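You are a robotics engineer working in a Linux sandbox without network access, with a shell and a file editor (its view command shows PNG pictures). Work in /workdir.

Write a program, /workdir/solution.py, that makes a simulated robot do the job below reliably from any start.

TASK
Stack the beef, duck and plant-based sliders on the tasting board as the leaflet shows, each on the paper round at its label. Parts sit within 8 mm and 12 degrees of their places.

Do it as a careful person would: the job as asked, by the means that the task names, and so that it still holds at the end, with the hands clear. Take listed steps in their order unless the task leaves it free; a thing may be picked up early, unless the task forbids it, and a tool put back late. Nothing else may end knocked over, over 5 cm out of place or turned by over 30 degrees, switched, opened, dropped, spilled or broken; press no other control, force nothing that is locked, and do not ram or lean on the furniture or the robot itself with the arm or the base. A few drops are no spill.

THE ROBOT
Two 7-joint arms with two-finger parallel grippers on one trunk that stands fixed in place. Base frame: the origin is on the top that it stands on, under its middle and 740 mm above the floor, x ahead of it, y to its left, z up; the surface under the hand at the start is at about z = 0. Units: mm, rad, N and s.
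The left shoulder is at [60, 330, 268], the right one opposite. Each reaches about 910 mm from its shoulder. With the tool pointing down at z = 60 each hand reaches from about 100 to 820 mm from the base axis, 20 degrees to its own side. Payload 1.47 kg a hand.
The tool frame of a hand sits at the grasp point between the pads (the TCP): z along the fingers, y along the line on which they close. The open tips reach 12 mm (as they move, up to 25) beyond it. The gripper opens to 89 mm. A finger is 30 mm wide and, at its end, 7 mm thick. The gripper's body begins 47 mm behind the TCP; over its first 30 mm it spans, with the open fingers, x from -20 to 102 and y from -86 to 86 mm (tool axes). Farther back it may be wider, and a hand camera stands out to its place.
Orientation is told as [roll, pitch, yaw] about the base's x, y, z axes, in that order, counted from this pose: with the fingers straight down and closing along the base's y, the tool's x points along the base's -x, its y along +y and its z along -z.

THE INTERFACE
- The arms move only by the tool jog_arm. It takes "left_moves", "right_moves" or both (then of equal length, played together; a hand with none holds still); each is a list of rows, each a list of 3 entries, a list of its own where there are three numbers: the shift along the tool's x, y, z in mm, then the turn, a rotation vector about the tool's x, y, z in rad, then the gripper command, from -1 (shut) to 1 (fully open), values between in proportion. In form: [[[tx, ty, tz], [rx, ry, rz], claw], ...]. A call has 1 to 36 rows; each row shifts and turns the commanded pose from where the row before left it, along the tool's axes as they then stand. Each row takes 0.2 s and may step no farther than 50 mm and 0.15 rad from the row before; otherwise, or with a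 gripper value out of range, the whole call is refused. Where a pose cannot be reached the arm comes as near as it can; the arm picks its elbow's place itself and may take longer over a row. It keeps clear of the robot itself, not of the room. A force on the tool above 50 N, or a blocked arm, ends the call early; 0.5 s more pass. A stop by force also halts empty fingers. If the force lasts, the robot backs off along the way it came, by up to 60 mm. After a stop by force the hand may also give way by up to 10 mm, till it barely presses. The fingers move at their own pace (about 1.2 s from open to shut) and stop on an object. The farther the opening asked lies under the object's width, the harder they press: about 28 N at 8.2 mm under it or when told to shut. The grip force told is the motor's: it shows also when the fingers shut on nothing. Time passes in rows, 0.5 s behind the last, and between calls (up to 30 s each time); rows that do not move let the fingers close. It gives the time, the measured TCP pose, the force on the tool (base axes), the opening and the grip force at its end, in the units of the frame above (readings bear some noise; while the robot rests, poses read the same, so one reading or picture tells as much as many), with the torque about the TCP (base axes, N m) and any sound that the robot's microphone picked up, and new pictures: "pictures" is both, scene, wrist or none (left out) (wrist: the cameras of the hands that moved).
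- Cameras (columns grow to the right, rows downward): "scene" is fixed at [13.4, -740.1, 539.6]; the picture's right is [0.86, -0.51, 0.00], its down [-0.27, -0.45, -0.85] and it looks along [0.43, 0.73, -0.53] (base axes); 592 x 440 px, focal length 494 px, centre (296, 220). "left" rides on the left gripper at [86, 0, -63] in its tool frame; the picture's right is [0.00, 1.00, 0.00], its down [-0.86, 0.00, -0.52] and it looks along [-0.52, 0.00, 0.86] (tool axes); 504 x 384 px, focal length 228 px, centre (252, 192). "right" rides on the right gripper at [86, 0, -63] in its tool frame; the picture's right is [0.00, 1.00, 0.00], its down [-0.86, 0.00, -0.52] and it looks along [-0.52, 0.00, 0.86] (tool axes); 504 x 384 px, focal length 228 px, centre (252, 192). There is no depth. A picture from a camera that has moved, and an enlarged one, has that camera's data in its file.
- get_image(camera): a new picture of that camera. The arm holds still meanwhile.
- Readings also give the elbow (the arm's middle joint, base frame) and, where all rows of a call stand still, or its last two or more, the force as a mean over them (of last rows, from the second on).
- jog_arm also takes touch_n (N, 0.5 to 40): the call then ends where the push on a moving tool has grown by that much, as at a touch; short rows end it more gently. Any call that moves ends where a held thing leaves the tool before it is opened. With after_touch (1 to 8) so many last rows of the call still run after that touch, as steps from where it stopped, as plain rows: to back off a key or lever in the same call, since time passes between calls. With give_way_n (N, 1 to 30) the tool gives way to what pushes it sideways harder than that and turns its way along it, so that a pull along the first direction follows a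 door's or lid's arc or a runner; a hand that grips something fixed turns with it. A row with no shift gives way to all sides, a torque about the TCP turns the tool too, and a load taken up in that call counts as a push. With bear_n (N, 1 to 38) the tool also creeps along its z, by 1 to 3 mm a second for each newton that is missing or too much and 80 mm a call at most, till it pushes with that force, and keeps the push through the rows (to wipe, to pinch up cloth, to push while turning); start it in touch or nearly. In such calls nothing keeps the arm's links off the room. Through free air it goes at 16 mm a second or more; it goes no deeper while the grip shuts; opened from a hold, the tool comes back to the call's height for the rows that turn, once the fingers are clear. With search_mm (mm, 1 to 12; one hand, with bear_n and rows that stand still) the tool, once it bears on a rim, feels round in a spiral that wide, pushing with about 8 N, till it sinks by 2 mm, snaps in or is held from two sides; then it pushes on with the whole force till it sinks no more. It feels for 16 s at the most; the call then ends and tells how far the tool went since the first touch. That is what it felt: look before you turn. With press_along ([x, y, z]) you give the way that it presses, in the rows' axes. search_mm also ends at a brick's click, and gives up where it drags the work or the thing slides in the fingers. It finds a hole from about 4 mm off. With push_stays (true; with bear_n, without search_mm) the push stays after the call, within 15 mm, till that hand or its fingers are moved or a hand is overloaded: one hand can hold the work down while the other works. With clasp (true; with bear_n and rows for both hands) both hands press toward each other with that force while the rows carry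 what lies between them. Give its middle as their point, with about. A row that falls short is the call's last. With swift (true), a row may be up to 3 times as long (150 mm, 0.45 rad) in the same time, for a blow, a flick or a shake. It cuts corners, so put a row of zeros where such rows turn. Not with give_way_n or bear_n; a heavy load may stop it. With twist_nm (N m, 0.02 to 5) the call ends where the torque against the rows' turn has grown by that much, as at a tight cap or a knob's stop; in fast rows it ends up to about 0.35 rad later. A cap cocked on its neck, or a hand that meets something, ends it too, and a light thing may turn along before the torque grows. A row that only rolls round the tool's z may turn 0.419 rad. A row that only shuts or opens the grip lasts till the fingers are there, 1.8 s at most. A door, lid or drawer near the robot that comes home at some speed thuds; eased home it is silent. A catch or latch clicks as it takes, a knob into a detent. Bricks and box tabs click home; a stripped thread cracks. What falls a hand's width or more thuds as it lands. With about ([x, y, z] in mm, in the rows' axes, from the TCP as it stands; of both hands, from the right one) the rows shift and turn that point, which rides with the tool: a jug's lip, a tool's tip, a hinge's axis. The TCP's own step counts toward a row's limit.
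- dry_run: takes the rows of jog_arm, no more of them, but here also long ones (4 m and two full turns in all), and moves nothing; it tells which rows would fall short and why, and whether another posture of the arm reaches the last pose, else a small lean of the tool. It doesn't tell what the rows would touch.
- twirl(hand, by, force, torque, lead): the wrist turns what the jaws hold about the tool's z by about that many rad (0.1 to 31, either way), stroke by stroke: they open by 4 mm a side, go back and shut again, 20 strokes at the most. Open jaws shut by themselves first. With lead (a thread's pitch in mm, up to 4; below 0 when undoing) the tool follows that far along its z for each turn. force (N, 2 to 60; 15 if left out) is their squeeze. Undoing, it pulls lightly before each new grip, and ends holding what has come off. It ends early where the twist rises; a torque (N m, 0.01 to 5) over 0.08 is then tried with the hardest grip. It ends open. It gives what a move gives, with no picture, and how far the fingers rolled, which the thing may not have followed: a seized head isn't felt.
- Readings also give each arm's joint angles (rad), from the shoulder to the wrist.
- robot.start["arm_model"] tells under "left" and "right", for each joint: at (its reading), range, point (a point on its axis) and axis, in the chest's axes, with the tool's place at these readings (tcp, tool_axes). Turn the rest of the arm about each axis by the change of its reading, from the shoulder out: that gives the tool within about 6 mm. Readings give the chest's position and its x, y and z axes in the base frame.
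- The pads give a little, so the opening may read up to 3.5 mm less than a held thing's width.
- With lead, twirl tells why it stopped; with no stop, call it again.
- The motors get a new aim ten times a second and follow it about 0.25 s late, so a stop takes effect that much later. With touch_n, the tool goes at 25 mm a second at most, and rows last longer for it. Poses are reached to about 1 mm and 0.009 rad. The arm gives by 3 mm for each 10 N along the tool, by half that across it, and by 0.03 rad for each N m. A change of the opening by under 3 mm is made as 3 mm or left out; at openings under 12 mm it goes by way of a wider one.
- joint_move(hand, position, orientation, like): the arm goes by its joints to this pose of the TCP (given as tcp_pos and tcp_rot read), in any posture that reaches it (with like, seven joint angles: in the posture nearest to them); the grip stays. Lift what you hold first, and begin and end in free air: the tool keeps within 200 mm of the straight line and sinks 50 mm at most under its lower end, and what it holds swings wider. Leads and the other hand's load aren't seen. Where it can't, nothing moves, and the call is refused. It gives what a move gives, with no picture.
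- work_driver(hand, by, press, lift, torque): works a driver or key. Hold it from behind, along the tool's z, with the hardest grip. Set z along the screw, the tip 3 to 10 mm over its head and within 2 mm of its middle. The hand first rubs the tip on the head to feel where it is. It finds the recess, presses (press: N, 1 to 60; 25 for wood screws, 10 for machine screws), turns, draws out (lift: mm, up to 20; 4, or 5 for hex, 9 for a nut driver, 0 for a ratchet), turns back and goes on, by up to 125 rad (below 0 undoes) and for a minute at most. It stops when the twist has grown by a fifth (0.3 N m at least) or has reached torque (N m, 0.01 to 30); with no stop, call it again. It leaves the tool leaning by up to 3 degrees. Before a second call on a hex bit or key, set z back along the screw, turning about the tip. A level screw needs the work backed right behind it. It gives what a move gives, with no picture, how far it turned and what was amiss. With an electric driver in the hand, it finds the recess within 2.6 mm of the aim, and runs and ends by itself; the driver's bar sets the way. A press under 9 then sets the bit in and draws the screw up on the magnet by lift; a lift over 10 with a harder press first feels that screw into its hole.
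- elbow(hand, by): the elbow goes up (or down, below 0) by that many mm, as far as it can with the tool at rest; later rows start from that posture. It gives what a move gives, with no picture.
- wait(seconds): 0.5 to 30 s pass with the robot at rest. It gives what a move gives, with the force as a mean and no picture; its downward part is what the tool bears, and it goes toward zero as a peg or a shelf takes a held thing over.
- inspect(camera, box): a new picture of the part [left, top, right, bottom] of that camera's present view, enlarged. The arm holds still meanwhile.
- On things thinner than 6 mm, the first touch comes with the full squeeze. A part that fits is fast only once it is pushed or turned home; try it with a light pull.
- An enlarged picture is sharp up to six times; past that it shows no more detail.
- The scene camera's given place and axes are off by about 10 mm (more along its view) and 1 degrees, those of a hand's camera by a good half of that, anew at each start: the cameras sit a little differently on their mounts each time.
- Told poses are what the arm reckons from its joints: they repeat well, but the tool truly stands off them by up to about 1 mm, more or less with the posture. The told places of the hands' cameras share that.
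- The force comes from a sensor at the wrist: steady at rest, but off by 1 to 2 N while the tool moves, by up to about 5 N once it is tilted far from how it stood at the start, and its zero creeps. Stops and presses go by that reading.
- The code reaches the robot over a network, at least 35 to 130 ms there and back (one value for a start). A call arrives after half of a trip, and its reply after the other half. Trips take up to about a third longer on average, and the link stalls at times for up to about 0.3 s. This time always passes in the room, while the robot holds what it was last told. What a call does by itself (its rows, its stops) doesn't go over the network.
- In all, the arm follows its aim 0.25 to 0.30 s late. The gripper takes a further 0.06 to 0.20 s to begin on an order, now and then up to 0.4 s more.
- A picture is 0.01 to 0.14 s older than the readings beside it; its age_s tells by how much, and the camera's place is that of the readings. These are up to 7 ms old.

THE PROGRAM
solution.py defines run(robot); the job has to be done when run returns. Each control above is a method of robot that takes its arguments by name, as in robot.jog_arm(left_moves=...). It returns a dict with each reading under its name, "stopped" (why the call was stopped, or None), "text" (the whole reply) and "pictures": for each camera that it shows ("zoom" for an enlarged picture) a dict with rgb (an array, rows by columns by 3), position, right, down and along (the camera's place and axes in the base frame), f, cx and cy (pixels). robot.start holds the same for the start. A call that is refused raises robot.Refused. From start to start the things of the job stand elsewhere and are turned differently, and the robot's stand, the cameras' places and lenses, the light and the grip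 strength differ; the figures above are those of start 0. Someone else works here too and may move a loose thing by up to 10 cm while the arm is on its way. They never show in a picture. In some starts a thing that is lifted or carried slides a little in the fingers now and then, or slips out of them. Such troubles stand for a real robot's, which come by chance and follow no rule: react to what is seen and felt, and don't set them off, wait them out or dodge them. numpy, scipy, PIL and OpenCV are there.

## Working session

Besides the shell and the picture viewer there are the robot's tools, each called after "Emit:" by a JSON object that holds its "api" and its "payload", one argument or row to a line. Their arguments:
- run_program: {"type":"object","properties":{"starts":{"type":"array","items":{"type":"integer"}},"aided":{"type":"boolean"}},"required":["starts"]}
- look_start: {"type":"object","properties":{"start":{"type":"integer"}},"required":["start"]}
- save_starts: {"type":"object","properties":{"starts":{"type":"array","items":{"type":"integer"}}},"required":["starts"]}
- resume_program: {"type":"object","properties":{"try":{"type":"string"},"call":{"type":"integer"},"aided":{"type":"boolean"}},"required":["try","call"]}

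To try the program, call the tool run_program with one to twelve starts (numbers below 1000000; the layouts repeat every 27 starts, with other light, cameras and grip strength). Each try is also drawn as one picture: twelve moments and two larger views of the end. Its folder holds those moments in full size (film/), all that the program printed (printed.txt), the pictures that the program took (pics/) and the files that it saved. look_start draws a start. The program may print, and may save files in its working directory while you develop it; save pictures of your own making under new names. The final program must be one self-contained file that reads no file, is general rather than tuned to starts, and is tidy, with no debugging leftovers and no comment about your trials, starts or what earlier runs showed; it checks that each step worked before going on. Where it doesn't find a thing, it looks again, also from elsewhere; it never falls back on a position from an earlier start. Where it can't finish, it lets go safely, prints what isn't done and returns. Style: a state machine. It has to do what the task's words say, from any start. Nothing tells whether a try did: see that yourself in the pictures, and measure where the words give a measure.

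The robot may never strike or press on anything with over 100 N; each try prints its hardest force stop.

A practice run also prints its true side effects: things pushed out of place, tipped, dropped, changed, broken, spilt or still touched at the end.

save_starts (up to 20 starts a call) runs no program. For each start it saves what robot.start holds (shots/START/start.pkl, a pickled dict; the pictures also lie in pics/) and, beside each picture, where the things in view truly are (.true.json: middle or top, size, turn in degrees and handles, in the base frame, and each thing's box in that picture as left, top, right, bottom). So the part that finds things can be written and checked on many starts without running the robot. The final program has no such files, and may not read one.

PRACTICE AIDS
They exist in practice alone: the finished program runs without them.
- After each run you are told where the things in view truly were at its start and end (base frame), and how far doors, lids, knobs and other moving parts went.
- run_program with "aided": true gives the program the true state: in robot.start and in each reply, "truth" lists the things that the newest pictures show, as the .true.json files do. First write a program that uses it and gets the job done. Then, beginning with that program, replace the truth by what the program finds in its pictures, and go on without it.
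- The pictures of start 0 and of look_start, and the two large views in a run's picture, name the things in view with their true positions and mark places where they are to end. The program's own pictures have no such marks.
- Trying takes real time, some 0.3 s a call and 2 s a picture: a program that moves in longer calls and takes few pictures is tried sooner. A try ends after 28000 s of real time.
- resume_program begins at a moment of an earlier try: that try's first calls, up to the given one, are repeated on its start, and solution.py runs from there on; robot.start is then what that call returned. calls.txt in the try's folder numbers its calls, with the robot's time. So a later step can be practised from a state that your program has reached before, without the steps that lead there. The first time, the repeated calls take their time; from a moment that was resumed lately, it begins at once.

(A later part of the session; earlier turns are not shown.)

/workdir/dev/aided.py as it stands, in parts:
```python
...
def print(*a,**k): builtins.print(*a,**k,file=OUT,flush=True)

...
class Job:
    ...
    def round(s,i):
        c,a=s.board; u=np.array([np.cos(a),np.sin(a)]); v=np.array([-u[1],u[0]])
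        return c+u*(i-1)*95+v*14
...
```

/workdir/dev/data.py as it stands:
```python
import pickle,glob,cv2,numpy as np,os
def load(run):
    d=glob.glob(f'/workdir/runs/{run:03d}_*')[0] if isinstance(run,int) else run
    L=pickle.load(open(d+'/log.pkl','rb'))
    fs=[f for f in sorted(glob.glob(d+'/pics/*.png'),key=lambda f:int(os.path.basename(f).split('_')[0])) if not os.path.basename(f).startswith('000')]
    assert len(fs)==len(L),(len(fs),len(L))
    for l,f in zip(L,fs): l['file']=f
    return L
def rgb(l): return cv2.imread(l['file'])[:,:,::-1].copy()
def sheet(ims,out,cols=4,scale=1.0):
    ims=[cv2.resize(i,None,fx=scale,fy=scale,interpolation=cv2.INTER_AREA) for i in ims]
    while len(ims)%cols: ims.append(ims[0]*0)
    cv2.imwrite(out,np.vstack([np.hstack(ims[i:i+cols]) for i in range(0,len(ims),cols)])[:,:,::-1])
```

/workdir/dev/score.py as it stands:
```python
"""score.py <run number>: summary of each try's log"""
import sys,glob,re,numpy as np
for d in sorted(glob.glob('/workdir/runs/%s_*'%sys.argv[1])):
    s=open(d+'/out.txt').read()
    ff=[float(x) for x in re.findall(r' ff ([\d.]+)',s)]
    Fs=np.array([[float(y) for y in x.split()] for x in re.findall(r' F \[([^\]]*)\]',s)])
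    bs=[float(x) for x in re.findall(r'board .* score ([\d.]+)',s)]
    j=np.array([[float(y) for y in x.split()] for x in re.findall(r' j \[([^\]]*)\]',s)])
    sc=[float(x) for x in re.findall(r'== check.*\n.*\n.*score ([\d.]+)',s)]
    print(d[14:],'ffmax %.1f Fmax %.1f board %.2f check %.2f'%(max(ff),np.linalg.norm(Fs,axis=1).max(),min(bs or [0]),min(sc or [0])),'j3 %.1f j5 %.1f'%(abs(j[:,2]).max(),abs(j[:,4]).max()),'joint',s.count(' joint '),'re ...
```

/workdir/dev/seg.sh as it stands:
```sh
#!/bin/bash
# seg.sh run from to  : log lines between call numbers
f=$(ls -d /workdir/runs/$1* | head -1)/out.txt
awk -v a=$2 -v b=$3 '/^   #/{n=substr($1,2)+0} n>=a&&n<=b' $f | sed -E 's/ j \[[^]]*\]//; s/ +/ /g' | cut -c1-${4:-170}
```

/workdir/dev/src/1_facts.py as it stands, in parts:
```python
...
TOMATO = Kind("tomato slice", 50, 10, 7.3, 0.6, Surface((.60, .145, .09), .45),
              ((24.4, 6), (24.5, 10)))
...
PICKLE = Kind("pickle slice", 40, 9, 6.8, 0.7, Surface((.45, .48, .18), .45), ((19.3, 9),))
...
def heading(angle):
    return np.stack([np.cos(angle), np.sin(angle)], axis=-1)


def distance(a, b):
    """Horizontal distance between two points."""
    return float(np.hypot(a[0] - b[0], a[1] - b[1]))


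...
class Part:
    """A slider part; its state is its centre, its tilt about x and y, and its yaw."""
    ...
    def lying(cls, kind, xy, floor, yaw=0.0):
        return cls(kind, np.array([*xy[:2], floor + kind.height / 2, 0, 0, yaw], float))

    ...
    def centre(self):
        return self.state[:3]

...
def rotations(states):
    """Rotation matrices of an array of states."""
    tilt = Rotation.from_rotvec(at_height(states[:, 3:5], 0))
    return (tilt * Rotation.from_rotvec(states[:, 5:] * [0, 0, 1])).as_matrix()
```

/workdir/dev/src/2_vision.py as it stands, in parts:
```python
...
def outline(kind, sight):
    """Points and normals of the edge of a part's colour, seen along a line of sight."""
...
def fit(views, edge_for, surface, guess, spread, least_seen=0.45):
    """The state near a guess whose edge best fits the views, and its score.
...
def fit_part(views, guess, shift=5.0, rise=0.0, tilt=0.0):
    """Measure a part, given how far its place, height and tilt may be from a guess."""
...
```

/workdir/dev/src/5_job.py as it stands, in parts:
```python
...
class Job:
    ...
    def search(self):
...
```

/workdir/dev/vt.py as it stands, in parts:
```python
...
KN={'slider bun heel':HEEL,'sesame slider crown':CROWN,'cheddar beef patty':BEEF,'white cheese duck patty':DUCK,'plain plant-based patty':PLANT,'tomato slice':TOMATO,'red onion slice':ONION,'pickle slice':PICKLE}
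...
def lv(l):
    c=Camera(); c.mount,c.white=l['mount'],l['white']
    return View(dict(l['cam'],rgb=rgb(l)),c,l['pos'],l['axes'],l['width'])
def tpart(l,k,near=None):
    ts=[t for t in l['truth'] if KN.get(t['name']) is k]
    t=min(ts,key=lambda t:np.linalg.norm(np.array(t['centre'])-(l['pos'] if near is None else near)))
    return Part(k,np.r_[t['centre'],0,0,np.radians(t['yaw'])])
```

Emit:
{"api": "run_program", "payload": {
  "starts": [1,2,3,4,6,7,8,9],
  "aided": true
}}

```text
start 1: the program ran to its end; ended at 676 s after 488 calls; force stops 0; side effects: none; picture: runs/020_start1/film.png
truly, at the start (base frame, mm): tasting board middle [285.0, -43.0, 8.0], turned -95.0 degrees; slider bun heel middle [335.0, 406.0, 12.0], turned -105.0 degrees; cheddar beef patty middle [202.0, -326.0, 10.0], turned -75.0 degrees; cheddar beef patty middle [329.0, -467.0, 10.0], turned -75.0 degrees; pickle slice middle [247.0, -490.0, 9.0], turned -75.0 degrees; sesame slider crown middle [418.0, 383.0, 18.0], turned -105.0 degrees; slider bun heel middle [313.0, 324.0, 12.0], turned -105.0 degrees; white cheese duck patty middle [388.0, -363.0, 11.0], turned -75.0 degrees; tomato slice middle [284.0, -303.0, 9.0], turned -75.0 degrees; red onion slice middle [306.0, -385.0, 9.0], turned -75.0 degrees; sesame slider crown middle [395.0, 301.0, 18.0], turned -105.0 degrees; slider bun heel middle [291.0, 242.0, 12.0], turned -105.0 degrees; tomato slice middle [411.0, -445.0, 9.0], turned -75.0 degrees; plain plant-based patty middle [224.0, -408.0, 11.0], turned -75.0 degrees; pickle slice middle [366.0, -281.0, 9.0], turned -75.0 degrees; sesame slider crown middle [373.0, 219.0, 18.0], turned -105.0 degrees
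truly, at the end (base frame, mm): tasting board middle [285.0, -43.0, 8.0], turned -95.0 degrees; slider bun heel middle [307.0, 50.0, 24.0], turned -159.0 degrees; cheddar beef patty middle [308.0, 51.0, 37.0], turned -4.0 degrees; cheddar beef patty middle [307.0, 50.0, 48.0], turned -6.0 degrees; pickle slice middle [292.0, -139.0, 60.0], turned -31.0 degrees; sesame slider crown middle [307.0, 50.0, 77.0], turned -93.0 degrees; slider bun heel middle [298.0, -45.0, 24.0], turned -129.0 degrees; white cheese duck patty middle [301.0, -46.0, 38.0], turned -94.0 degrees; tomato slice middle [290.0, -140.0, 37.0], turned -27.0 degrees; red onion slice middle [300.0, -46.0, 59.0], turned -83.0 degrees; sesame slider crown middle [301.0, -45.0, 78.0], turned -104.0 degrees; slider bun heel middle [290.0, -139.0, 24.0], turned -111.0 degrees; tomato slice middle [297.0, -46.0, 50.0], turned 3.0 degrees; plain plant-based patty middle [292.0, -139.0, 49.0], turned -39.0 degrees; pickle slice middle [308.0, 50.0, 58.0], turned -51.0 degrees; sesame slider crown middle [291.0, -139.0, 79.0], turned -135.0 degrees
The three sliders are stacked.
t=676 calls=488 cpu=28 approach>choose(duck3 #294) search>choose(duck3 #304) grasp>choose(duck4 #405) search>choose(duck4 #415) check>review(NoneNone #437) review>choose(NoneNone #449)

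start 2: the program ran to its end; ended at 557 s after 429 calls; force stops 0; side effects: none; picture: runs/020_start2/film.png
truly, at the start (base frame, mm): tasting board middle [243.0, -64.0, 8.0], turned 6.0 degrees; slider bun heel middle [301.0, 341.0, 12.0], turned -98.0 degrees; cheddar beef patty middle [232.0, -220.0, 10.0], turned -91.0 degrees; cheddar beef patty middle [315.0, -391.0, 10.0], turned -91.0 degrees; pickle slice middle [230.0, -390.0, 9.0], turned -91.0 degrees; sesame slider crown middle [385.0, 329.0, 18.0], turned -98.0 degrees; slider bun heel middle [288.0, 257.0, 12.0], turned -98.0 degrees; white cheese duck patty middle [401.0, -308.0, 11.0], turned -91.0 degrees; tomato slice middle [317.0, -221.0, 9.0], turned -91.0 degrees; red onion slice middle [316.0, -306.0, 9.0], turned -91.0 degrees; sesame slider crown middle [372.0, 245.0, 18.0], turned -98.0 degrees; slider bun heel middle [276.0, 173.0, 12.0], turned -98.0 degrees; tomato slice middle [400.0, -393.0, 9.0], turned -91.0 degrees; plain plant-based patty middle [231.0, -305.0, 11.0], turned -91.0 degrees; pickle slice middle [402.0, -223.0, 9.0], turned -91.0 degrees; sesame slider crown middle [360.0, 161.0, 18.0], turned -98.0 degrees
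truly, at the end (base frame, mm): tasting board middle [243.0, -64.0, 8.0], turned 6.0 degrees; slider bun heel middle [145.0, -60.0, 24.0], turned -115.0 degrees; cheddar beef patty middle [147.0, -61.0, 37.0], turned -84.0 degrees; cheddar beef patty middle [146.0, -61.0, 48.0], turned -84.0 degrees; pickle slice middle [147.0, -62.0, 58.0], turned -19.0 degrees; sesame slider crown middle [146.0, -61.0, 77.0], turned -177.0 degrees; slider bun heel middle [240.0, -49.0, 24.0], turned -122.0 degrees; white cheese duck patty middle [241.0, -50.0, 38.0], turned -83.0 degrees; tomato slice middle [335.0, -41.0, 37.0], turned -78.0 degrees; red onion slice middle [241.0, -51.0, 59.0], turned -67.0 degrees; sesame slider crown middle [240.0, -49.0, 78.0], turned -123.0 degrees; slider bun heel middle [334.0, -40.0, 24.0], turned -159.0 degrees; tomato slice middle [241.0, -52.0, 50.0], turned -109.0 degrees; plain plant-based patty middle [335.0, -39.0, 49.0], turned -71.0 degrees; pickle slice middle [334.0, -39.0, 60.0], turned -98.0 degrees; sesame slider crown middle [334.0, -39.0, 79.0], turned -105.0 degrees
The three sliders are stacked.
t=557 calls=429 cpu=24

start 3: the program ran to its end; ended at 618 s after 461 calls; force stops 0; side effects: none; picture: runs/020_start3/film.png
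truly, at the start (base frame, mm): tasting board middle [331.0, 1.0, 8.0], turned -56.0 degrees; slider bun heel middle [211.0, 445.0, 12.0], turned -88.0 degrees; cheddar beef patty middle [230.0, -240.0, 10.0], turned -87.0 degrees; cheddar beef patty middle [323.0, -405.0, 10.0], turned -87.0 degrees; pickle slice middle [239.0, -410.0, 9.0], turned -87.0 degrees; sesame slider crown middle [296.0, 447.0, 18.0], turned -88.0 degrees; slider bun heel middle [214.0, 360.0, 12.0], turned -88.0 degrees; white cheese duck patty middle [404.0, -316.0, 11.0], turned -87.0 degrees; tomato slice middle [315.0, -236.0, 9.0], turned -87.0 degrees; red onion slice middle [319.0, -321.0, 9.0], turned -87.0 degrees; sesame slider crown middle [299.0, 362.0, 18.0], turned -88.0 degrees; slider bun heel middle [216.0, 275.0, 12.0], turned -88.0 degrees; tomato slice middle [408.0, -401.0, 9.0], turned -87.0 degrees; plain plant-based patty middle [234.0, -325.0, 11.0], turned -87.0 degrees; pickle slice middle [400.0, -231.0, 9.0], turned -87.0 degrees; sesame slider crown middle [301.0, 278.0, 18.0], turned -88.0 degrees
truly, at the end (base frame, mm): tasting board middle [331.0, 1.0, 8.0], turned -56.0 degrees; slider bun heel middle [291.0, 88.0, 24.0], turned -143.0 degrees; cheddar beef patty middle [291.0, 88.0, 37.0], turned -147.0 degrees; cheddar beef patty middle [289.0, 87.0, 48.0], turned 32.0 degrees; sesame slider crown middle [291.0, 87.0, 77.0], turned -155.0 degrees; slider bun heel middle [342.0, 8.0, 24.0], turned -117.0 degrees; white cheese duck patty middle [342.0, 9.0, 38.0], turned -57.0 degrees; tomato slice middle [395.0, -71.0, 37.0], turned -99.0 degrees; red onion slice middle [342.0, 9.0, 59.0], turned -63.0 degrees; sesame slider crown middle [342.0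, 9.0, 78.0], turned -118.0 degrees; slider bun heel middle [394.0, -71.0, 24.0], turned -112.0 degrees; tomato slice middle [343.0, 9.0, 50.0], turned -111.0 degrees; plain plant-based patty middle [396.0, -69.0, 49.0], turned -57.0 degrees; pickle slice middle [289.0, 89.0, 58.0], turned -81.0 degrees; sesame slider crown middle [395.0, -71.0, 79.0], turned -94.0 degrees; shallow bun pan middle [256.0, 361.0, 6.0], turned -88.0 degrees
The three sliders are stacked.
t=618 calls=461 cpu=26 approach>choose(plant3 #316) search>choose(plant3 #326) approach>choose(plant3 #334) search>choose(plant3 #344)

start 4: the program ran to its end; ended at 622 s after 467 calls; force stops 0; side effects: none; picture: runs/020_start4/film.png
truly, at the start (base frame, mm): tasting board middle [265.0, -167.0, 8.0], turned -161.0 degrees; slider bun heel middle [256.0, 241.0, 12.0], turned -76.0 degrees; cheddar beef patty middle [163.0, -455.0, 10.0], turned -93.0 degrees; cheddar beef patty middle [240.0, -630.0, 10.0], turned -93.0 degrees; pickle slice middle [155.0, -625.0, 9.0], turned -93.0 degrees; sesame slider crown middle [339.0, 262.0, 18.0], turned -76.0 degrees; slider bun heel middle [277.0, 159.0, 12.0], turned -76.0 degrees; white cheese duck patty middle [329.0, -549.0, 11.0], turned -93.0 degrees; tomato slice middle [248.0, -460.0, 9.0], turned -93.0 degrees; red onion slice middle [244.0, -545.0, 9.0], turned -93.0 degrees; sesame slider crown middle [359.0, 179.0, 18.0], turned -76.0 degrees; slider bun heel middle [298.0, 76.0, 12.0], turned -76.0 degrees; tomato slice middle [325.0, -634.0, 9.0], turned -93.0 degrees; plain plant-based patty middle [159.0, -540.0, 11.0], turned -93.0 degrees; pickle slice middle [333.0, -464.0, 9.0], turned -93.0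 degrees; sesame slider crown middle [380.0, 97.0, 18.0], turned -76.0 degrees
truly, at the end (base frame, mm): tasting board middle [265.0, -167.0, 8.0], turned -161.0 degrees; slider bun heel middle [269.0, -180.0, 24.0], turned -100.0 degrees; cheddar beef patty middle [360.0, -149.0, 37.0], turned 18.0 degrees; cheddar beef patty middle [359.0, -149.0, 48.0], turned -72.0 degrees; pickle slice middle [181.0, -213.0, 60.0], turned -22.0 degrees; sesame slider crown middle [270.0, -180.0, 78.0], turned -100.0 degrees; slider bun heel middle [181.0, -210.0, 24.0], turned -87.0 degrees; white cheese duck patty middle [271.0, -180.0, 38.0], turned -71.0 degrees; tomato slice middle [179.0, -212.0, 37.0], turned -88.0 degrees; red onion slice middle [272.0, -181.0, 59.0], turned -51.0 degrees; sesame slider crown middle [180.0, -213.0, 79.0], turned -53.0 degrees; slider bun heel middle [359.0, -149.0, 24.0], turned -33.0 degrees; tomato slice middle [268.0, -181.0, 50.0], turned -51.0 degrees; plain plant-based patty middle [181.0, -212.0, 49.0], turned -39.0 degrees; pickle slice middle [360.0, -149.0, 58.0], turned -63.0 degrees; sesame slider crown middle [360.0, -149.0, 77.0], turned -89.0 degrees
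The three sliders are stacked.
t=622 calls=467 cpu=26

start 6: the program ran to its end; ended at 589 s after 450 calls; force stops 0; side effects: none; picture: runs/020_start6/film.png
truly, at the start (base frame, mm): tasting board middle [245.0, 55.0, 8.0], turned -37.0 degrees; slider bun heel middle [282.0, 487.0, 12.0], turned -100.0 degrees; cheddar beef patty middle [203.0, -188.0, 10.0], turned -87.0 degrees; cheddar beef patty middle [297.0, -353.0, 10.0], turned -87.0 degrees; pickle slice middle [212.0, -358.0, 9.0], turned -87.0 degrees; sesame slider crown middle [366.0, 472.0, 18.0], turned -100.0 degrees; slider bun heel middle [267.0, 403.0, 12.0], turned -100.0 degrees; white cheese duck patty middle [377.0, -263.0, 11.0], turned -87.0 degrees; tomato slice middle [288.0, -183.0, 9.0], turned -87.0 degrees; red onion slice middle [292.0, -268.0, 9.0], turned -87.0 degrees; sesame slider crown middle [351.0, 388.0, 18.0], turned -100.0 degrees; slider bun heel middle [253.0, 319.0, 12.0], turned -100.0 degrees; tomato slice middle [382.0, -348.0, 9.0], turned -87.0 degrees; plain plant-based patty middle [207.0, -273.0, 11.0], turned -87.0 degrees; pickle slice middle [372.0, -178.0, 9.0], turned -87.0 degrees; sesame slider crown middle [337.0, 305.0, 18.0], turned -100.0 degrees
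truly, at the end (base frame, mm): tasting board middle [245.0, 55.0, 8.0], turned -37.0 degrees; slider bun heel middle [177.0, 124.0, 24.0], turned -105.0 degrees; cheddar beef patty middle [178.0, 123.0, 37.0], turned -39.0 degrees; cheddar beef patty middle [178.0, 124.0, 48.0], turned -127.0 degrees; pickle slice middle [329.0, 6.0, 60.0], turned -57.0 degrees; sesame slider crown middle [179.0, 123.0, 77.0], turned -166.0 degrees; slider bun heel middle [253.0, 67.0, 24.0], turned -137.0 degrees; white cheese duck patty middle [253.0, 66.0, 38.0], turned -37.0 degrees; tomato slice middle [327.0, 7.0, 37.0], turned -93.0 degrees; red onion slice middle [253.0, 66.0, 59.0], turned -63.0 degrees; sesame slider crown middle [252.0, 66.0, 78.0], turned -135.0 degrees; slider bun heel middle [329.0, 8.0, 24.0], turned -99.0 degrees; tomato slice middle [252.0, 62.0, 50.0], turned -99.0 degrees; plain plant-based patty middle [329.0, 8.0, 49.0], turned -75.0 degrees; pickle slice middle [178.0, 123.0, 58.0], turned -60.0 degrees; sesame slider crown middle [328.0, 8.0, 79.0], turned -99.0 degrees
The three sliders are stacked.
t=589 calls=450 cpu=24 approach>choose(plant1 #187)

start 7: the program ran to its end; ended at 618 s after 446 calls; force stops 0; side effects: none; picture: runs/020_start7/film.png
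truly, at the start (base frame, mm): tasting board middle [275.0, -22.0, 8.0], turned 28.0 degrees; slider bun heel middle [339.0, 392.0, 12.0], turned -86.0 degrees; cheddar beef patty middle [239.0, -239.0, 10.0], turned -99.0 degrees; cheddar beef patty middle [297.0, -420.0, 10.0], turned -99.0 degrees; pickle slice middle [213.0, -408.0, 9.0], turned -99.0 degrees; sesame slider crown middle [423.0, 398.0, 18.0], turned -86.0 degrees; slider bun heel middle [345.0, 307.0, 12.0], turned -86.0 degrees; white cheese duck patty middle [394.0, -349.0, 11.0], turned -99.0 degrees; tomato slice middle [323.0, -252.0, 9.0], turned -99.0 degrees; red onion slice middle [310.0, -336.0, 9.0], turned -99.0 degrees; sesame slider crown middle [430.0, 314.0, 18.0], turned -86.0 degrees; slider bun heel middle [352.0, 222.0, 12.0], turned -86.0 degrees; tomato slice middle [381.0, -433.0, 9.0], turned -99.0 degrees; plain plant-based patty middle [226.0, -324.0, 11.0], turned -99.0 degrees; pickle slice middle [407.0, -265.0, 9.0], turned -99.0 degrees; sesame slider crown middle [437.0, 229.0, 18.0], turned -86.0 degrees
truly, at the end (base frame, mm): tasting board middle [275.0, -22.0, 8.0], turned 28.0 degrees; slider bun heel middle [267.0, -10.0, 24.0], turned -98.0 degrees; cheddar beef patty middle [183.0, -53.0, 37.0], turned -63.0 degrees; cheddar beef patty middle [184.0, -52.0, 48.0], turned -63.0 degrees; pickle slice middle [182.0, -53.0, 58.0], turned -20.0 degrees; sesame slider crown middle [267.0, -9.0, 78.0], turned 143.0 degrees; slider bun heel middle [184.0, -53.0, 24.0], turned -116.0 degrees; white cheese duck patty middle [269.0, -10.0, 38.0], turned -62.0 degrees; tomato slice middle [351.0, 34.0, 37.0], turned -92.0 degrees; red onion slice middle [269.0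, -10.0, 59.0], turned -69.0 degrees; sesame slider crown middle [183.0, -52.0, 77.0], turned -44.0 degrees; slider bun heel middle [351.0, 35.0, 24.0], turned -147.0 degrees; tomato slice middle [267.0, -10.0, 50.0], turned -63.0 degrees; plain plant-based patty middle [353.0, 34.0, 49.0], turned -74.0 degrees; pickle slice middle [353.0, 34.0, 60.0], turned -103.0 degrees; sesame slider crown middle [352.0, 35.0, 79.0], turned -20.0 degrees
The three sliders are stacked.
t=618 calls=446 cpu=25 approach>choose(beef3 #321) search>choose(beef3 #331)

start 8: the program ran to its end; ended at 575 s after 429 calls; force stops 0; side effects: none; picture: runs/020_start8/film.png
truly, at the start (base frame, mm): tasting board middle [296.0, 203.0, 8.0], turned -93.0 degrees; slider bun heel middle [261.0, 621.0, 12.0], turned -76.0 degrees; cheddar beef patty middle [165.0, -21.0, 10.0], turned -93.0 degrees; cheddar beef patty middle [243.0, -194.0, 10.0], turned -93.0 degrees; pickle slice middle [158.0, -190.0, 9.0], turned -93.0 degrees; sesame slider crown middle [343.0, 641.0, 18.0], turned -76.0 degrees; slider bun heel middle [281.0, 538.0, 12.0], turned -76.0 degrees; white cheese duck patty middle [331.0, -113.0, 11.0], turned -93.0 degrees; tomato slice middle [250.0, -24.0, 9.0], turned -93.0 degrees; red onion slice middle [247.0, -109.0, 9.0], turned -93.0 degrees; sesame slider crown middle [363.0, 559.0, 18.0], turned -76.0 degrees; slider bun heel middle [301.0, 456.0, 12.0], turned -76.0 degrees; tomato slice middle [328.0, -198.0, 9.0], turned -93.0 degrees; plain plant-based patty middle [162.0, -106.0, 11.0], turned -93.0 degrees; pickle slice middle [335.0, -28.0, 9.0], turned -93.0 degrees; sesame slider crown middle [384.0, 476.0, 18.0],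 turned -76.0 degrees
truly, at the end (base frame, mm): tasting board middle [296.0, 203.0, 8.0], turned -93.0 degrees; cheddar beef patty middle [315.0, 296.0, 37.0], turned -93.0 degrees; cheddar beef patty middle [314.0, 296.0, 48.0], turned -93.0 degrees; sesame slider crown middle [316.0, 296.0, 77.0], turned -112.0 degrees; slider bun heel middle [310.0, 203.0, 24.0], turned -115.0 degrees; white cheese duck patty middle [311.0, 204.0, 38.0], turned -95.0 degrees; tomato slice middle [303.0, 104.0, 37.0], turned -93.0 degrees; red onion slice middle [309.0, 201.0, 59.0], turned -87.0 degrees; sesame slider crown middle [310.0, 203.0, 78.0], turned -106.0 degrees; slider bun heel middle [306.0, 108.0, 24.0], turned -142.0 degrees; tomato slice middle [308.0, 200.0, 50.0], turned -74.0 degrees; plain plant-based patty middle [303.0, 106.0, 49.0], turned -75.0 degrees; pickle slice middle [314.0, 295.0, 58.0], turned -81.0 degrees; sesame slider crown middle [305.0, 106.0, 79.0], turned -82.0 degrees; shallow bun pan middle [322.0, 549.0, 6.0], turned -76.0 degrees
The three sliders are stacked.
t=575 calls=429 cpu=25

start 9: the program ran to its end; ended at 602 s after 423 calls; force stops 0; side effects: none; picture: runs/020_start9/film.png
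truly, at the start (base frame, mm): tasting board middle [277.0, 45.0, 8.0], turned -103.0 degrees; slider bun heel middle [182.0, 480.0, 12.0], turned -80.0 degrees; cheddar beef patty middle [198.0, -209.0, 10.0], turned -93.0 degrees; cheddar beef patty middle [272.0, -383.0, 10.0], turned -93.0 degrees; pickle slice middle [188.0, -378.0, 9.0], turned -93.0 degrees; sesame slider crown middle [266.0, 495.0, 18.0], turned -80.0 degrees; slider bun heel middle [198.0, 396.0, 12.0], turned -80.0 degrees; white cheese duck patty middle [362.0, -304.0, 11.0], turned -93.0 degrees; tomato slice middle [283.0, -214.0, 9.0], turned -93.0 degrees; red onion slice middle [278.0, -299.0, 9.0], turned -93.0 degrees; sesame slider crown middle [281.0, 411.0, 18.0], turned -80.0 degrees; slider bun heel middle [213.0, 312.0, 12.0], turned -80.0 degrees; tomato slice middle [357.0, -389.0, 9.0], turned -93.0 degrees; plain plant-based patty middle [193.0, -293.0, 11.0], turned -93.0 degrees; pickle slice middle [368.0, -219.0, 9.0], turned -93.0 degrees; sesame slider crown middle [296.0, 328.0, 18.0], turned -80.0 degrees
truly, at the end (base frame, mm): tasting board middle [277.0, 45.0, 8.0], turned -103.0 degrees; cheddar beef patty middle [311.0, 135.0, 37.0], turned -101.0 degrees; cheddar beef patty middle [312.0, 135.0, 48.0], turned -99.0 degrees; sesame slider crown middle [312.0, 135.0, 77.0], turned -147.0 degrees; slider bun heel middle [290.0, 42.0, 24.0], turned -122.0 degrees; white cheese duck patty middle [289.0, 43.0, 38.0], turned -13.0 degrees; tomato slice middle [266.0, -52.0, 37.0], turned -94.0 degrees; red onion slice middle [289.0, 42.0, 59.0], turned -69.0 degrees; sesame slider crown middle [290.0, 41.0, 78.0], turned -114.0 degrees; slider bun heel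 middle [267.0, -49.0, 24.0], turned -96.0 degrees; tomato slice middle [288.0, 41.0, 50.0], turned -57.0 degrees; plain plant-based patty middle [270.0, -49.0, 49.0], turned -63.0 degrees; pickle slice middle [312.0, 134.0, 58.0], turned -70.0 degrees; sesame slider crown middle [269.0, -51.0, 79.0], turned -158.0 degrees; shallow bun pan middle [240.0, 404.0, 6.0], turned -80.0 degrees; shallow filling pan middle [278.0, -299.0, 6.0], turned -93.0 degrees
The three sliders are stacked.
t=602 calls=423 cpu=24
```

```bash
cd /workdir; ls runs/020_start1 runs/020_start1/film | head -40 | tr '\n' ' '; tail -c 300 runs/020_start1/printed.txt; python3 dev/score.py 020; cat > dev/errs.py <<'E'
import sys,glob,re,numpy as np,collections
# fit errors by state and kind (aided logs)
R=collections.defaultdict(list); G=collections.defaultdict(list)
for d in sorted(sum((glob.glob('/workdir/runs/%s*'%a) for a in sys.argv[1:]),[])):
    st=None; yaw=0
    for l in open(d+'/out.txt'):
        if l.startswith('=='): st=l.split()[1]
        m=re.search(r'rot \[.*?, .*?, (.*?)\]',l)
        if m: yaw=float(m[1])
        m=re.match(r'\s+fit (.*?) \[.*score ([\d.]+) moved \[(.*?)\] err \[(.*?)\]',l)
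        if m and st in('set_down','check','review'):
            e=np.array(m[4].split(),float); mv=np.array(m[3].split(),float); a=np.array([np.cos(yaw),np.sin(yaw)])
            R[m[1],st].append((e[:2]@a,e[:2]@[-a[1],a[0]],e[2],float(m[2]),np.hypot(*(mv-e)[:2])))
        m=re.match(r'\s+GRIP grasp (\S+) (.*)',l)
        if m: G[m[1]].append(np.array(m[2].split(),float))
for k in sorted(R):
    r=np.array(R[k]); print(k[0][:10].ljust(10),k[1].ljust(8),len(r),'along %.1f+-%.1f side %.1f+-%.1f z %.1f+-%.1f minscore %.2f trueoff %.1f max %.1f'%(r[:,0].mean(),r[:,0].std(),r[:,1].mean(),r[:,1].std(),r[:,2].mean(),r[:,2].std(),r[:,3].min(),r[:,4].mean(),r[:,4].max()))
for k in G:
    g=np.array(G[k]); print(k[:10],len(g),'under',np.unique(g[:,0]).tolist(),'force',np.percentile(g[:,2],[0,10,50,90,100]).round(1).tolist())
E
python3 dev/errs.py 020
```

```text
runs/020_start1: calls.txt film film.png log.pkl out.txt pics printed.txt solution.py  runs/020_start1/film: 00_0s.png 01_24s.png 02_64s.png 03_95s.png 04_124s.png 05_159s.png 06_223s.png 07_283s.png 08_353s.png 09_436s.png 10_604s.png 11_676s.png The three sliders are stacked.
t=676 calls=488 cpu=28 approach>choose(duck3 #294) search>choose(duck3 #304) grasp>choose(duck4 #405) search>choose(duck4 #415) check>review(NoneNone #437) review>choose(NoneNone #449)
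020_start1 ffmax 6.9 Fmax 3.8 board 0.26 check 0.67 j3 1.1 j5 0.8 joint 7 refused 0 dry 0 short 0 sound 0
020_start2 ffmax 4.3 Fmax 4.3 board 0.31 check 0.69 j3 1.9 j5 1.2 joint 9 refused 0 dry 0 short 0 sound 0
020_start3 ffmax 4.7 Fmax 3.6 board 0.25 check 0.72 j3 1.9 j5 1.2 joint 6 refused 0 dry 0 short 0 sound 0
020_start4 ffmax 15.0 Fmax 6.0 board 0.29 check 0.68 j3 2.6 j5 1.0 joint 7 refused 1 dry 15 short 3 sound 0
020_start6 ffmax 23.3 Fmax 6.4 board 0.30 check 0.70 j3 1.4 j5 1.2 joint 4 refused 0 dry 0 short 0 sound 0
020_start7 ffmax 4.5 Fmax 3.3 board 0.28 check 0.70 j3 2.0 j5 1.3 joint 8 refused 0 dry 0 short 0 sound 0
020_start8 ffmax 10.1 Fmax 4.7 board 0.30 check 0.74 j3 1.9 j5 0.9 joint 5 refused 0 dry 0 short 0 sound 0
020_start9 ffmax 18.2 Fmax 3.5 board 0.28 check 0.71 j3 1.9 j5 1.2 joint 5 refused 0 dry 0 short 0 sound 0
bun crown  check    24 along -1.1+-0.8 side -0.0+-1.0 z 0.0+-0.0 minscore 0.67 trueoff 1.0 max 2.1
bun crown  review   26 along -0.3+-0.8 side 0.0+-0.7 z -1.2+-0.7 minscore 0.70 trueoff 1.0 max 2.0
bun crown  set_down 24 along -1.0+-0.9 side 0.3+-1.1 z -0.2+-0.4 minscore 0.53 trueoff 1.1 max 2.2
bun heel   check    24 along -0.1+-0.7 side 0.3+-0.7 z 0.0+-0.0 minscore 0.78 trueoff 1.2 max 2.2
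bun heel   set_down 24 along 0.2+-0.9 side 0.1+-0.9 z -0.2+-0.4 minscore 0.71 trueoff 1.0 max 1.9
cheddar be check    16 along 0.1+-0.8 side 0.2+-0.9 z 0.0+-0.5 minscore 0.79 trueoff 0.9 max 1.7
cheddar be set_down 17 along -0.0+-1.0 side -0.1+-1.1 z -0.2+-0.5 minscore 0.72 trueoff 1.0 max 2.2
duck patty check    8 along -0.1+-0.7 side -0.0+-1.1 z -0.5+-0.0 minscore 0.88 trueoff 1.3 max 2.1
duck patty set_down 8 along 0.0+-0.5 side -0.2+-2.2 z -0.4+-0.3 minscore 0.72 trueoff 0.7 max 1.1
onion slic check    8 along -0.3+-0.9 side -0.2+-1.0 z 0.5+-0.0 minscore 0.79 trueoff 1.2 max 2.6
onion slic set_down 8 along 0.2+-1.1 side -0.4+-1.0 z -0.1+-0.5 minscore 0.71 trueoff 1.2 max 1.9
pickle sli check    16 along -0.1+-0.9 side -0.2+-0.9 z 0.5+-0.0 minscore 0.70 trueoff 1.3 max 2.6
pickle sli review   1 along 0.2+-0.0 side 1.0+-0.0 z -1.2+-0.0 minscore 0.76 trueoff 0.5 max 0.5
pickle sli set_down 17 along -0.6+-1.7 side -0.5+-2.1 z -0.3+-0.6 minscore 0.45 trueoff 1.1 max 1.6
plant-base check    8 along 0.0+-1.0 side -1.0+-0.8 z 0.0+-0.0 minscore 0.69 trueoff 1.3 max 2.0
plant-base set_down 8 along 0.2+-1.2 side -0.6+-1.2 z -0.1+-0.3 minscore 0.70 trueoff 0.8 max 0.9
tomato sli check    16 along -1.1+-1.0 side -0.2+-0.9 z 0.0+-0.0 minscore 0.70 trueoff 1.9 max 3.9
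tomato sli set_down 17 along -2.1+-1.3 side -0.4+-1.5 z -0.2+-0.4 minscore 0.54 trueoff 1.8 max 4.1
bun_heel 27 under [5.3, 7.3, 9.3] force [1.7, 2.2, 3.0, 4.1, 5.5]
cheddar_be 17 under [1.7, 2.6] force [1.4, 2.7, 3.1, 3.6, 4.5]
duck_patty 8 under [3.4] force [2.6, 2.8, 3.6, 4.4, 4.6]
tomato_sli 16 under [7.3] force [2.0, 2.1, 2.4, 2.9, 3.9]
plant-base 8 under [3.8] force [2.4, 2.5, 2.8, 4.1, 4.4]
pickle_sli 16 under [6.8] force [2.3, 2.6, 3.0, 4.8, 5.4]
onion_slic 8 under [3.0] force [2.3, 2.5, 3.0, 3.3, 3.3]
bun_crown 26 under [3.6] force [0.0, 2.4, 3.4, 4.6, 5.2]
```

```bash
cd /workdir; s(){ dev/seg.sh $1 $2 $3 | grep -v -e wait -e look| sed -E 's/rot \[[^]]*\]//' | cut -c1-125; echo; }; grep -B3 -A3 "ff 23.3" runs/020_start6/out.txt | sed -E 's/ j \[[^]]*\]//; s/ +/ /g' | cut -c1-120; s 020_start3 313 316; s 020_start3 332 334; s 020_start1 292 294;  s 020_start7 319 321; s 020_start1 388 405; grep -E "REFUSED|jog_a.*short" runs/020_start4/out.txt | sed -E 's/ +/ /g; s/w .* j /j /' | cut -c1-260
```

```text
 plan [67.0, 3.67, 0.21, 3.87, 0.21]
 #271 jog_a r11 [ 205.6 -272.6 25.8] rot [0.0, -0.2, -2.62] w 67.2 ff 0.2 F [ 0.1 -0.7 0.7] stopped in row 11 (right han
 #272 jog_a r2 [ 205.7 -271.4 31.4] rot [0.0, -0.21, -2.62] w 67.2 ff 0.0 F [ 0.2 -0.3 -0.3] 
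 #273 jog_a r1 [ 205.9 -271.5 32.3] rot [-0.0, -0.21, -2.62] w 50.4 ff 23.3 F [-1.2 -1.7 4.9] 
 #274 wait r [ 205.7 -271.6 31.1] rot [-0.0, -0.21, -2.62] w 52.1 ff 3.1 F [ 0. -0.6 -0.2] 
 #275 wait r [ 205.8 -271.6 31.1] rot [-0.0, -0.21, -2.62] w 52.1 ff 2.4 F [ 0. -0.4 -0.3] 
 #276 wait r [ 205.8 -271.6 31.1] rot [-0.0, -0.21, -2.62] w 52.1 ff 1.8 F [ 0. -0.4 0. ] 
 #313 jog_a r13 [ 238.3 -410.4 78.8]  w 52.1 ff 0.0 F [ 0.6 -0.5 -0.5] 
 fit pickle slice [ 239.6 -410.8 8.5] tilt 0 yaw 0 score 0.71 moved [ 0.1 -0.6 0. ] err [ 0.6 -0.8 -0.5] ttilt 0
 #315 jog_a r3 [ 237.8 -410.6 42.9]  w 52.1 ff 0.0 F [ 0.5 -0.8 -0.5] 
 fit pickle slice [ 240.2 -411.4 8.5] tilt 0 yaw 0 score 0.13 moved [ 0.7 -0.6 0. ] err [ 1.2 -1.4 -0.5] ttilt 0
== choose t=416 ('plant', 3) None
== search t=416 ('plant', 3) None

 fit pickle slice [ 239.3 -412.4 8.5] tilt 0 yaw 0 score 0.28 moved [ 0.2 -1.8 0. ] err [ 0.3 -2.4 -0.5] ttilt 0
 fit pickle slice [ 239.2 -412.4 8.5] tilt 0 yaw 0 score 0.28 moved [ 1.1 -2.5 0. ] err [ 0.2 -2.4 -0.5] ttilt 0
 #333 jog_a r3 [ 238.1 -411.2 42.5]  w 52.1 ff 0.0 F [ 0.4 -0.1 -0.4] 
 fit pickle slice [ 239.2 -412. 8.5] tilt 0 yaw 0 score 0.18 moved [-0.1 0.4 0. ] err [ 0.2 -2. -0.5] ttilt 0
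== choose t=443 ('plant', 3) None
== search t=443 ('plant', 3) None

 #292 jog_a r13 [ 307.7 -386.1 77.8]  w 58.5 ff 0.1 F [ 0.2 0.7 -0.1] 
 #293 jog_a r1 [ 306.2 -385.9 75.2]  w 58.5 ff 0.0 F [0.3 0. 0. ] 
 fit onion slice [ 313.9 -384.5 8.5] tilt 0 yaw 0 score 0.16 moved [7.9 1.6 0. ] err [-82.1 -6.5 -0.5] ttilt 0
== choose t=407 ('duck', 3) None
== search t=407 ('duck', 3) None

 fit pickle slice [ 212.9 -407.4 8.5] tilt 0 yaw 0 score 0.66 moved [-1.9 1. 0. ] err [-0.1 0.6 -0.5] ttilt 0
 #320 jog_a r3 [ 210.1 -407.3 44.1]  w 51.8 ff 0.1 F [ 0.9 -0.4 -0.2] 
 fit pickle slice [ 213.6 -407.3 8.5] tilt 0 yaw 0 score 0.19 moved [0.7 0.1 0. ] err [ 0.6 0.7 -0.5] ttilt 0
== choose t=434 ('beef', 3) None
== search t=434 ('beef', 3) None

 #388 jog_a l1 [ 291.3 -139.2 189.7]  w 67.6 ff 0.1 F [0.8 0.7 0.3] 
 #389 jog_a l14 [397.1 300.4 72.9]  w 67.6 ff 0.1 F [0.7 0.3 0.5] 
 fit bun crown [395.4 301. 18. ] tilt 0 yaw 0 score 0.65 moved [-0.8 0.4 0. ] err [ 0.4 -0. 0. ] ttilt 0
 #391 jog_a l2 [395.2 301.2 57.2]  w 67.6 ff 0.1 F [0.9 0.7 0.3] 
 fit bun crown [396. 301.1 18. ] tilt 0 yaw 0 score 0.66 moved [0.6 0.2 0. ] err [1. 0.1 0. ] ttilt 0
== grasp t=535 ('duck', 4) bun crown
 plan [68.0, 2.2, 0.0, 2.2, 0.0]
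 #393 jog_a l17 [395.5 300.9 24. ]  w 67.6 ff 0.1 F [0.8 0.6 1. ] stopped in row 17 (left hand): the force on the tool change
 #394 jog_a l2 [396.6 301.3 29.3]  w 67.6 ff 0.0 F [0.7 0.4 0.5] 
 #395 jog_a l1 [395.9 300.6 29.3]  w 54.3 ff 3.8 F [0.8 0.3 1.6] 
 GRIP grasp bun_crown 3.6 54.3 4.0
 #399 jog_a l2 [396. 301.2 48.9]  w 52.4 ff 0.2 F [0.7 0.6 0.5] 
 fit bun crown [394.1 304.2 31.5] tilt 0 yaw 0 score 0.63 moved [-2.1 2.5 -6.7] err [-0.9 2.2 -5.5] ttilt 0
 GRIP grasp bun_crown 3.6 52.8 0.0
 #404 jog_a l3 [395.9 301.4 59.3]  w 52.8 ff 0.1 F [0.4 0.6 0.6] stopped in row 1 (left hand): the held thing left the tool; 
 #405 jog_a l1 [396.3 301.4 59.6]  w 67.6 ff 0.1 F [0.9 0.6 0.5] 
== choose t=552 ('duck', 4) None
== search t=552 ('duck', 4) None

 #460 jog_a l16 [ 180.2 -212.9 168.2] rot [0.0, -0.0, 1.24] j [ 1.2 0.3 0.2 1.8 -0.1 1. -0.5] left hand out of reach, approached as far as the arm can: row 14 (row 14: the arm would meet the other arm; short by 0.0
 #461 jog_a l2 [ 180.1 -212.9 169.3] rot [0.0, 0.0, 1.24] j [ 1.2 0.3 0.2 1.8 -0.1 1. -0.5] left hand out of reach, approached as far as the arm can: row 1 (row 1: the arm would meet the other arm; short by 20.0 
 #462 REFUSED joint_move it found no way there; nothing moved
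 #464 jog_a l5 [ 180.1 -212.9 169.2] rot [0.0, -0.0, 1.24] j [ 1.2 0.3 0.2 1.8 -0.1 1. -0.5] left hand out of reach, approached as far as the arm can: row 2 (row 2: the arm would meet the other arm; short by 1.0 m
```

```bash
cd /workdir/dev; cat > t5.py <<'E'
from vt import *
import collections
rng=np.random.default_rng(0)
T=collections.defaultdict(list); pos=[];neg=[]
for run in sorted(glob.glob('/workdir/runs/020_*'))+sorted(glob.glob('/workdir/runs/016_*'))[:3]:
    L=load(run)
    for n,l in enumerate(L):
        if l['tag'] not in('approach','check','set_down') or not l['kind']: continue
        k=[k for k in KN.values() if k.name==l['kind']][0]
        if not any(KN.get(t['name']) is k for t in l['truth']): continue
        t=tpart(l,k)
        if distance(t.centre,l['pos'])>20: continue
        v=lv(l); a=l['axes'][:2,0]*-1
        if k is TOMATO:
            for lo in (6,4,2,0.5):
                kk=k._replace(rings=((24.4,lo),(24.5,10))); f=fit_part([v],Part(kk,t.state+[1,1,0,0,0,0]),3)
                T[l['tag'],lo].append(((f.centre-t.centre)[:2]@a,f.score))
        if l['tag']=='approach' and (n%2 or k is PICKLE):
            def blind(p):
                s,sc=fit([v],lambda view:outline(k,(p.centre-view.position)@rotations(p.state[None])[0]),None,p.state,[1.5,1.5,0,0,0,0]); return sc,distance(s,p.centre)
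            pos.append((*blind(t),k.name[:6]))
            for _ in range(20):
                xy=t.centre[:2]+rng.uniform(8,70)*heading(rng.uniform(0,7))
                if all(distance(xy,u['centre'])>8 for u in l['truth']): break
            neg.append((*blind(Part.lying(k,xy,4,t.yaw)),k.name[:6]))
for k in sorted(T): r=np.array(T[k]); print(k,len(r),'%.1f+-%.1f score %.2f min %.2f'%(r[:,0].mean(),r[:,0].std(),r[:,1].mean(),r[:,1].min()))
f=lambda r:[(round(a,2),round(b,1),c) for a,b,c in r]
print(len(pos),f(sorted(pos)[:10]),'maxd',max(p[1] for p in pos)); print(f(sorted(neg)[::-1][:10]))
E
python3 t5.py
```

```text
('approach', 0.5) 46 -0.2+-0.9 score 0.74 min 0.30
('approach', 2) 46 -0.6+-0.9 score 0.75 min 0.31
('approach', 4) 46 -1.1+-0.9 score 0.75 min 0.31
('approach', 6) 46 -1.3+-1.0 score 0.75 min 0.31
('check', 0.5) 22 0.4+-0.9 score 0.75 min 0.69
('check', 2) 22 -0.1+-0.9 score 0.75 min 0.70
('check', 4) 22 -0.5+-0.9 score 0.76 min 0.72
('check', 6) 22 -1.0+-1.0 score 0.76 min 0.72
('set_down', 0.5) 23 0.0+-1.1 score 0.68 min 0.48
('set_down', 2) 23 -0.6+-1.0 score 0.70 min 0.51
('set_down', 4) 23 -1.3+-1.0 score 0.72 min 0.53
('set_down', 6) 23 -2.1+-1.1 score 0.73 min 0.54
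199 [(0.63, 0.3, 'bun he'), (0.64, 0.9, 'bun he'), (0.64, 1.9, 'plant-'), (0.64, 0.5, 'bun he'), (0.65, 1.6, 'bun he'), (0.66, 1.0, 'bun he'), (0.66, 1.8, 'bun he'), (0.66, 0.8, 'bun he'), (0.67, 0.6, 'bun he'), (0.67, 1.1, 'bun he')] maxd 3.1718024270337146
[(0.72, 9.2, 'plant-'), (0.68, 7.5, 'pickle'), (0.67, 3.4, 'onion '), (0.61, 5.4, 'chedda'), (0.56, 9.3, 'bun cr'), (0.56, 2.8, 'tomato'), (0.55, 3.9, 'bun cr'), (0.53, 4.5, 'pickle'), (0.53, 0.8, 'duck p'), (0.53, 5.7, 'bun he')]
```

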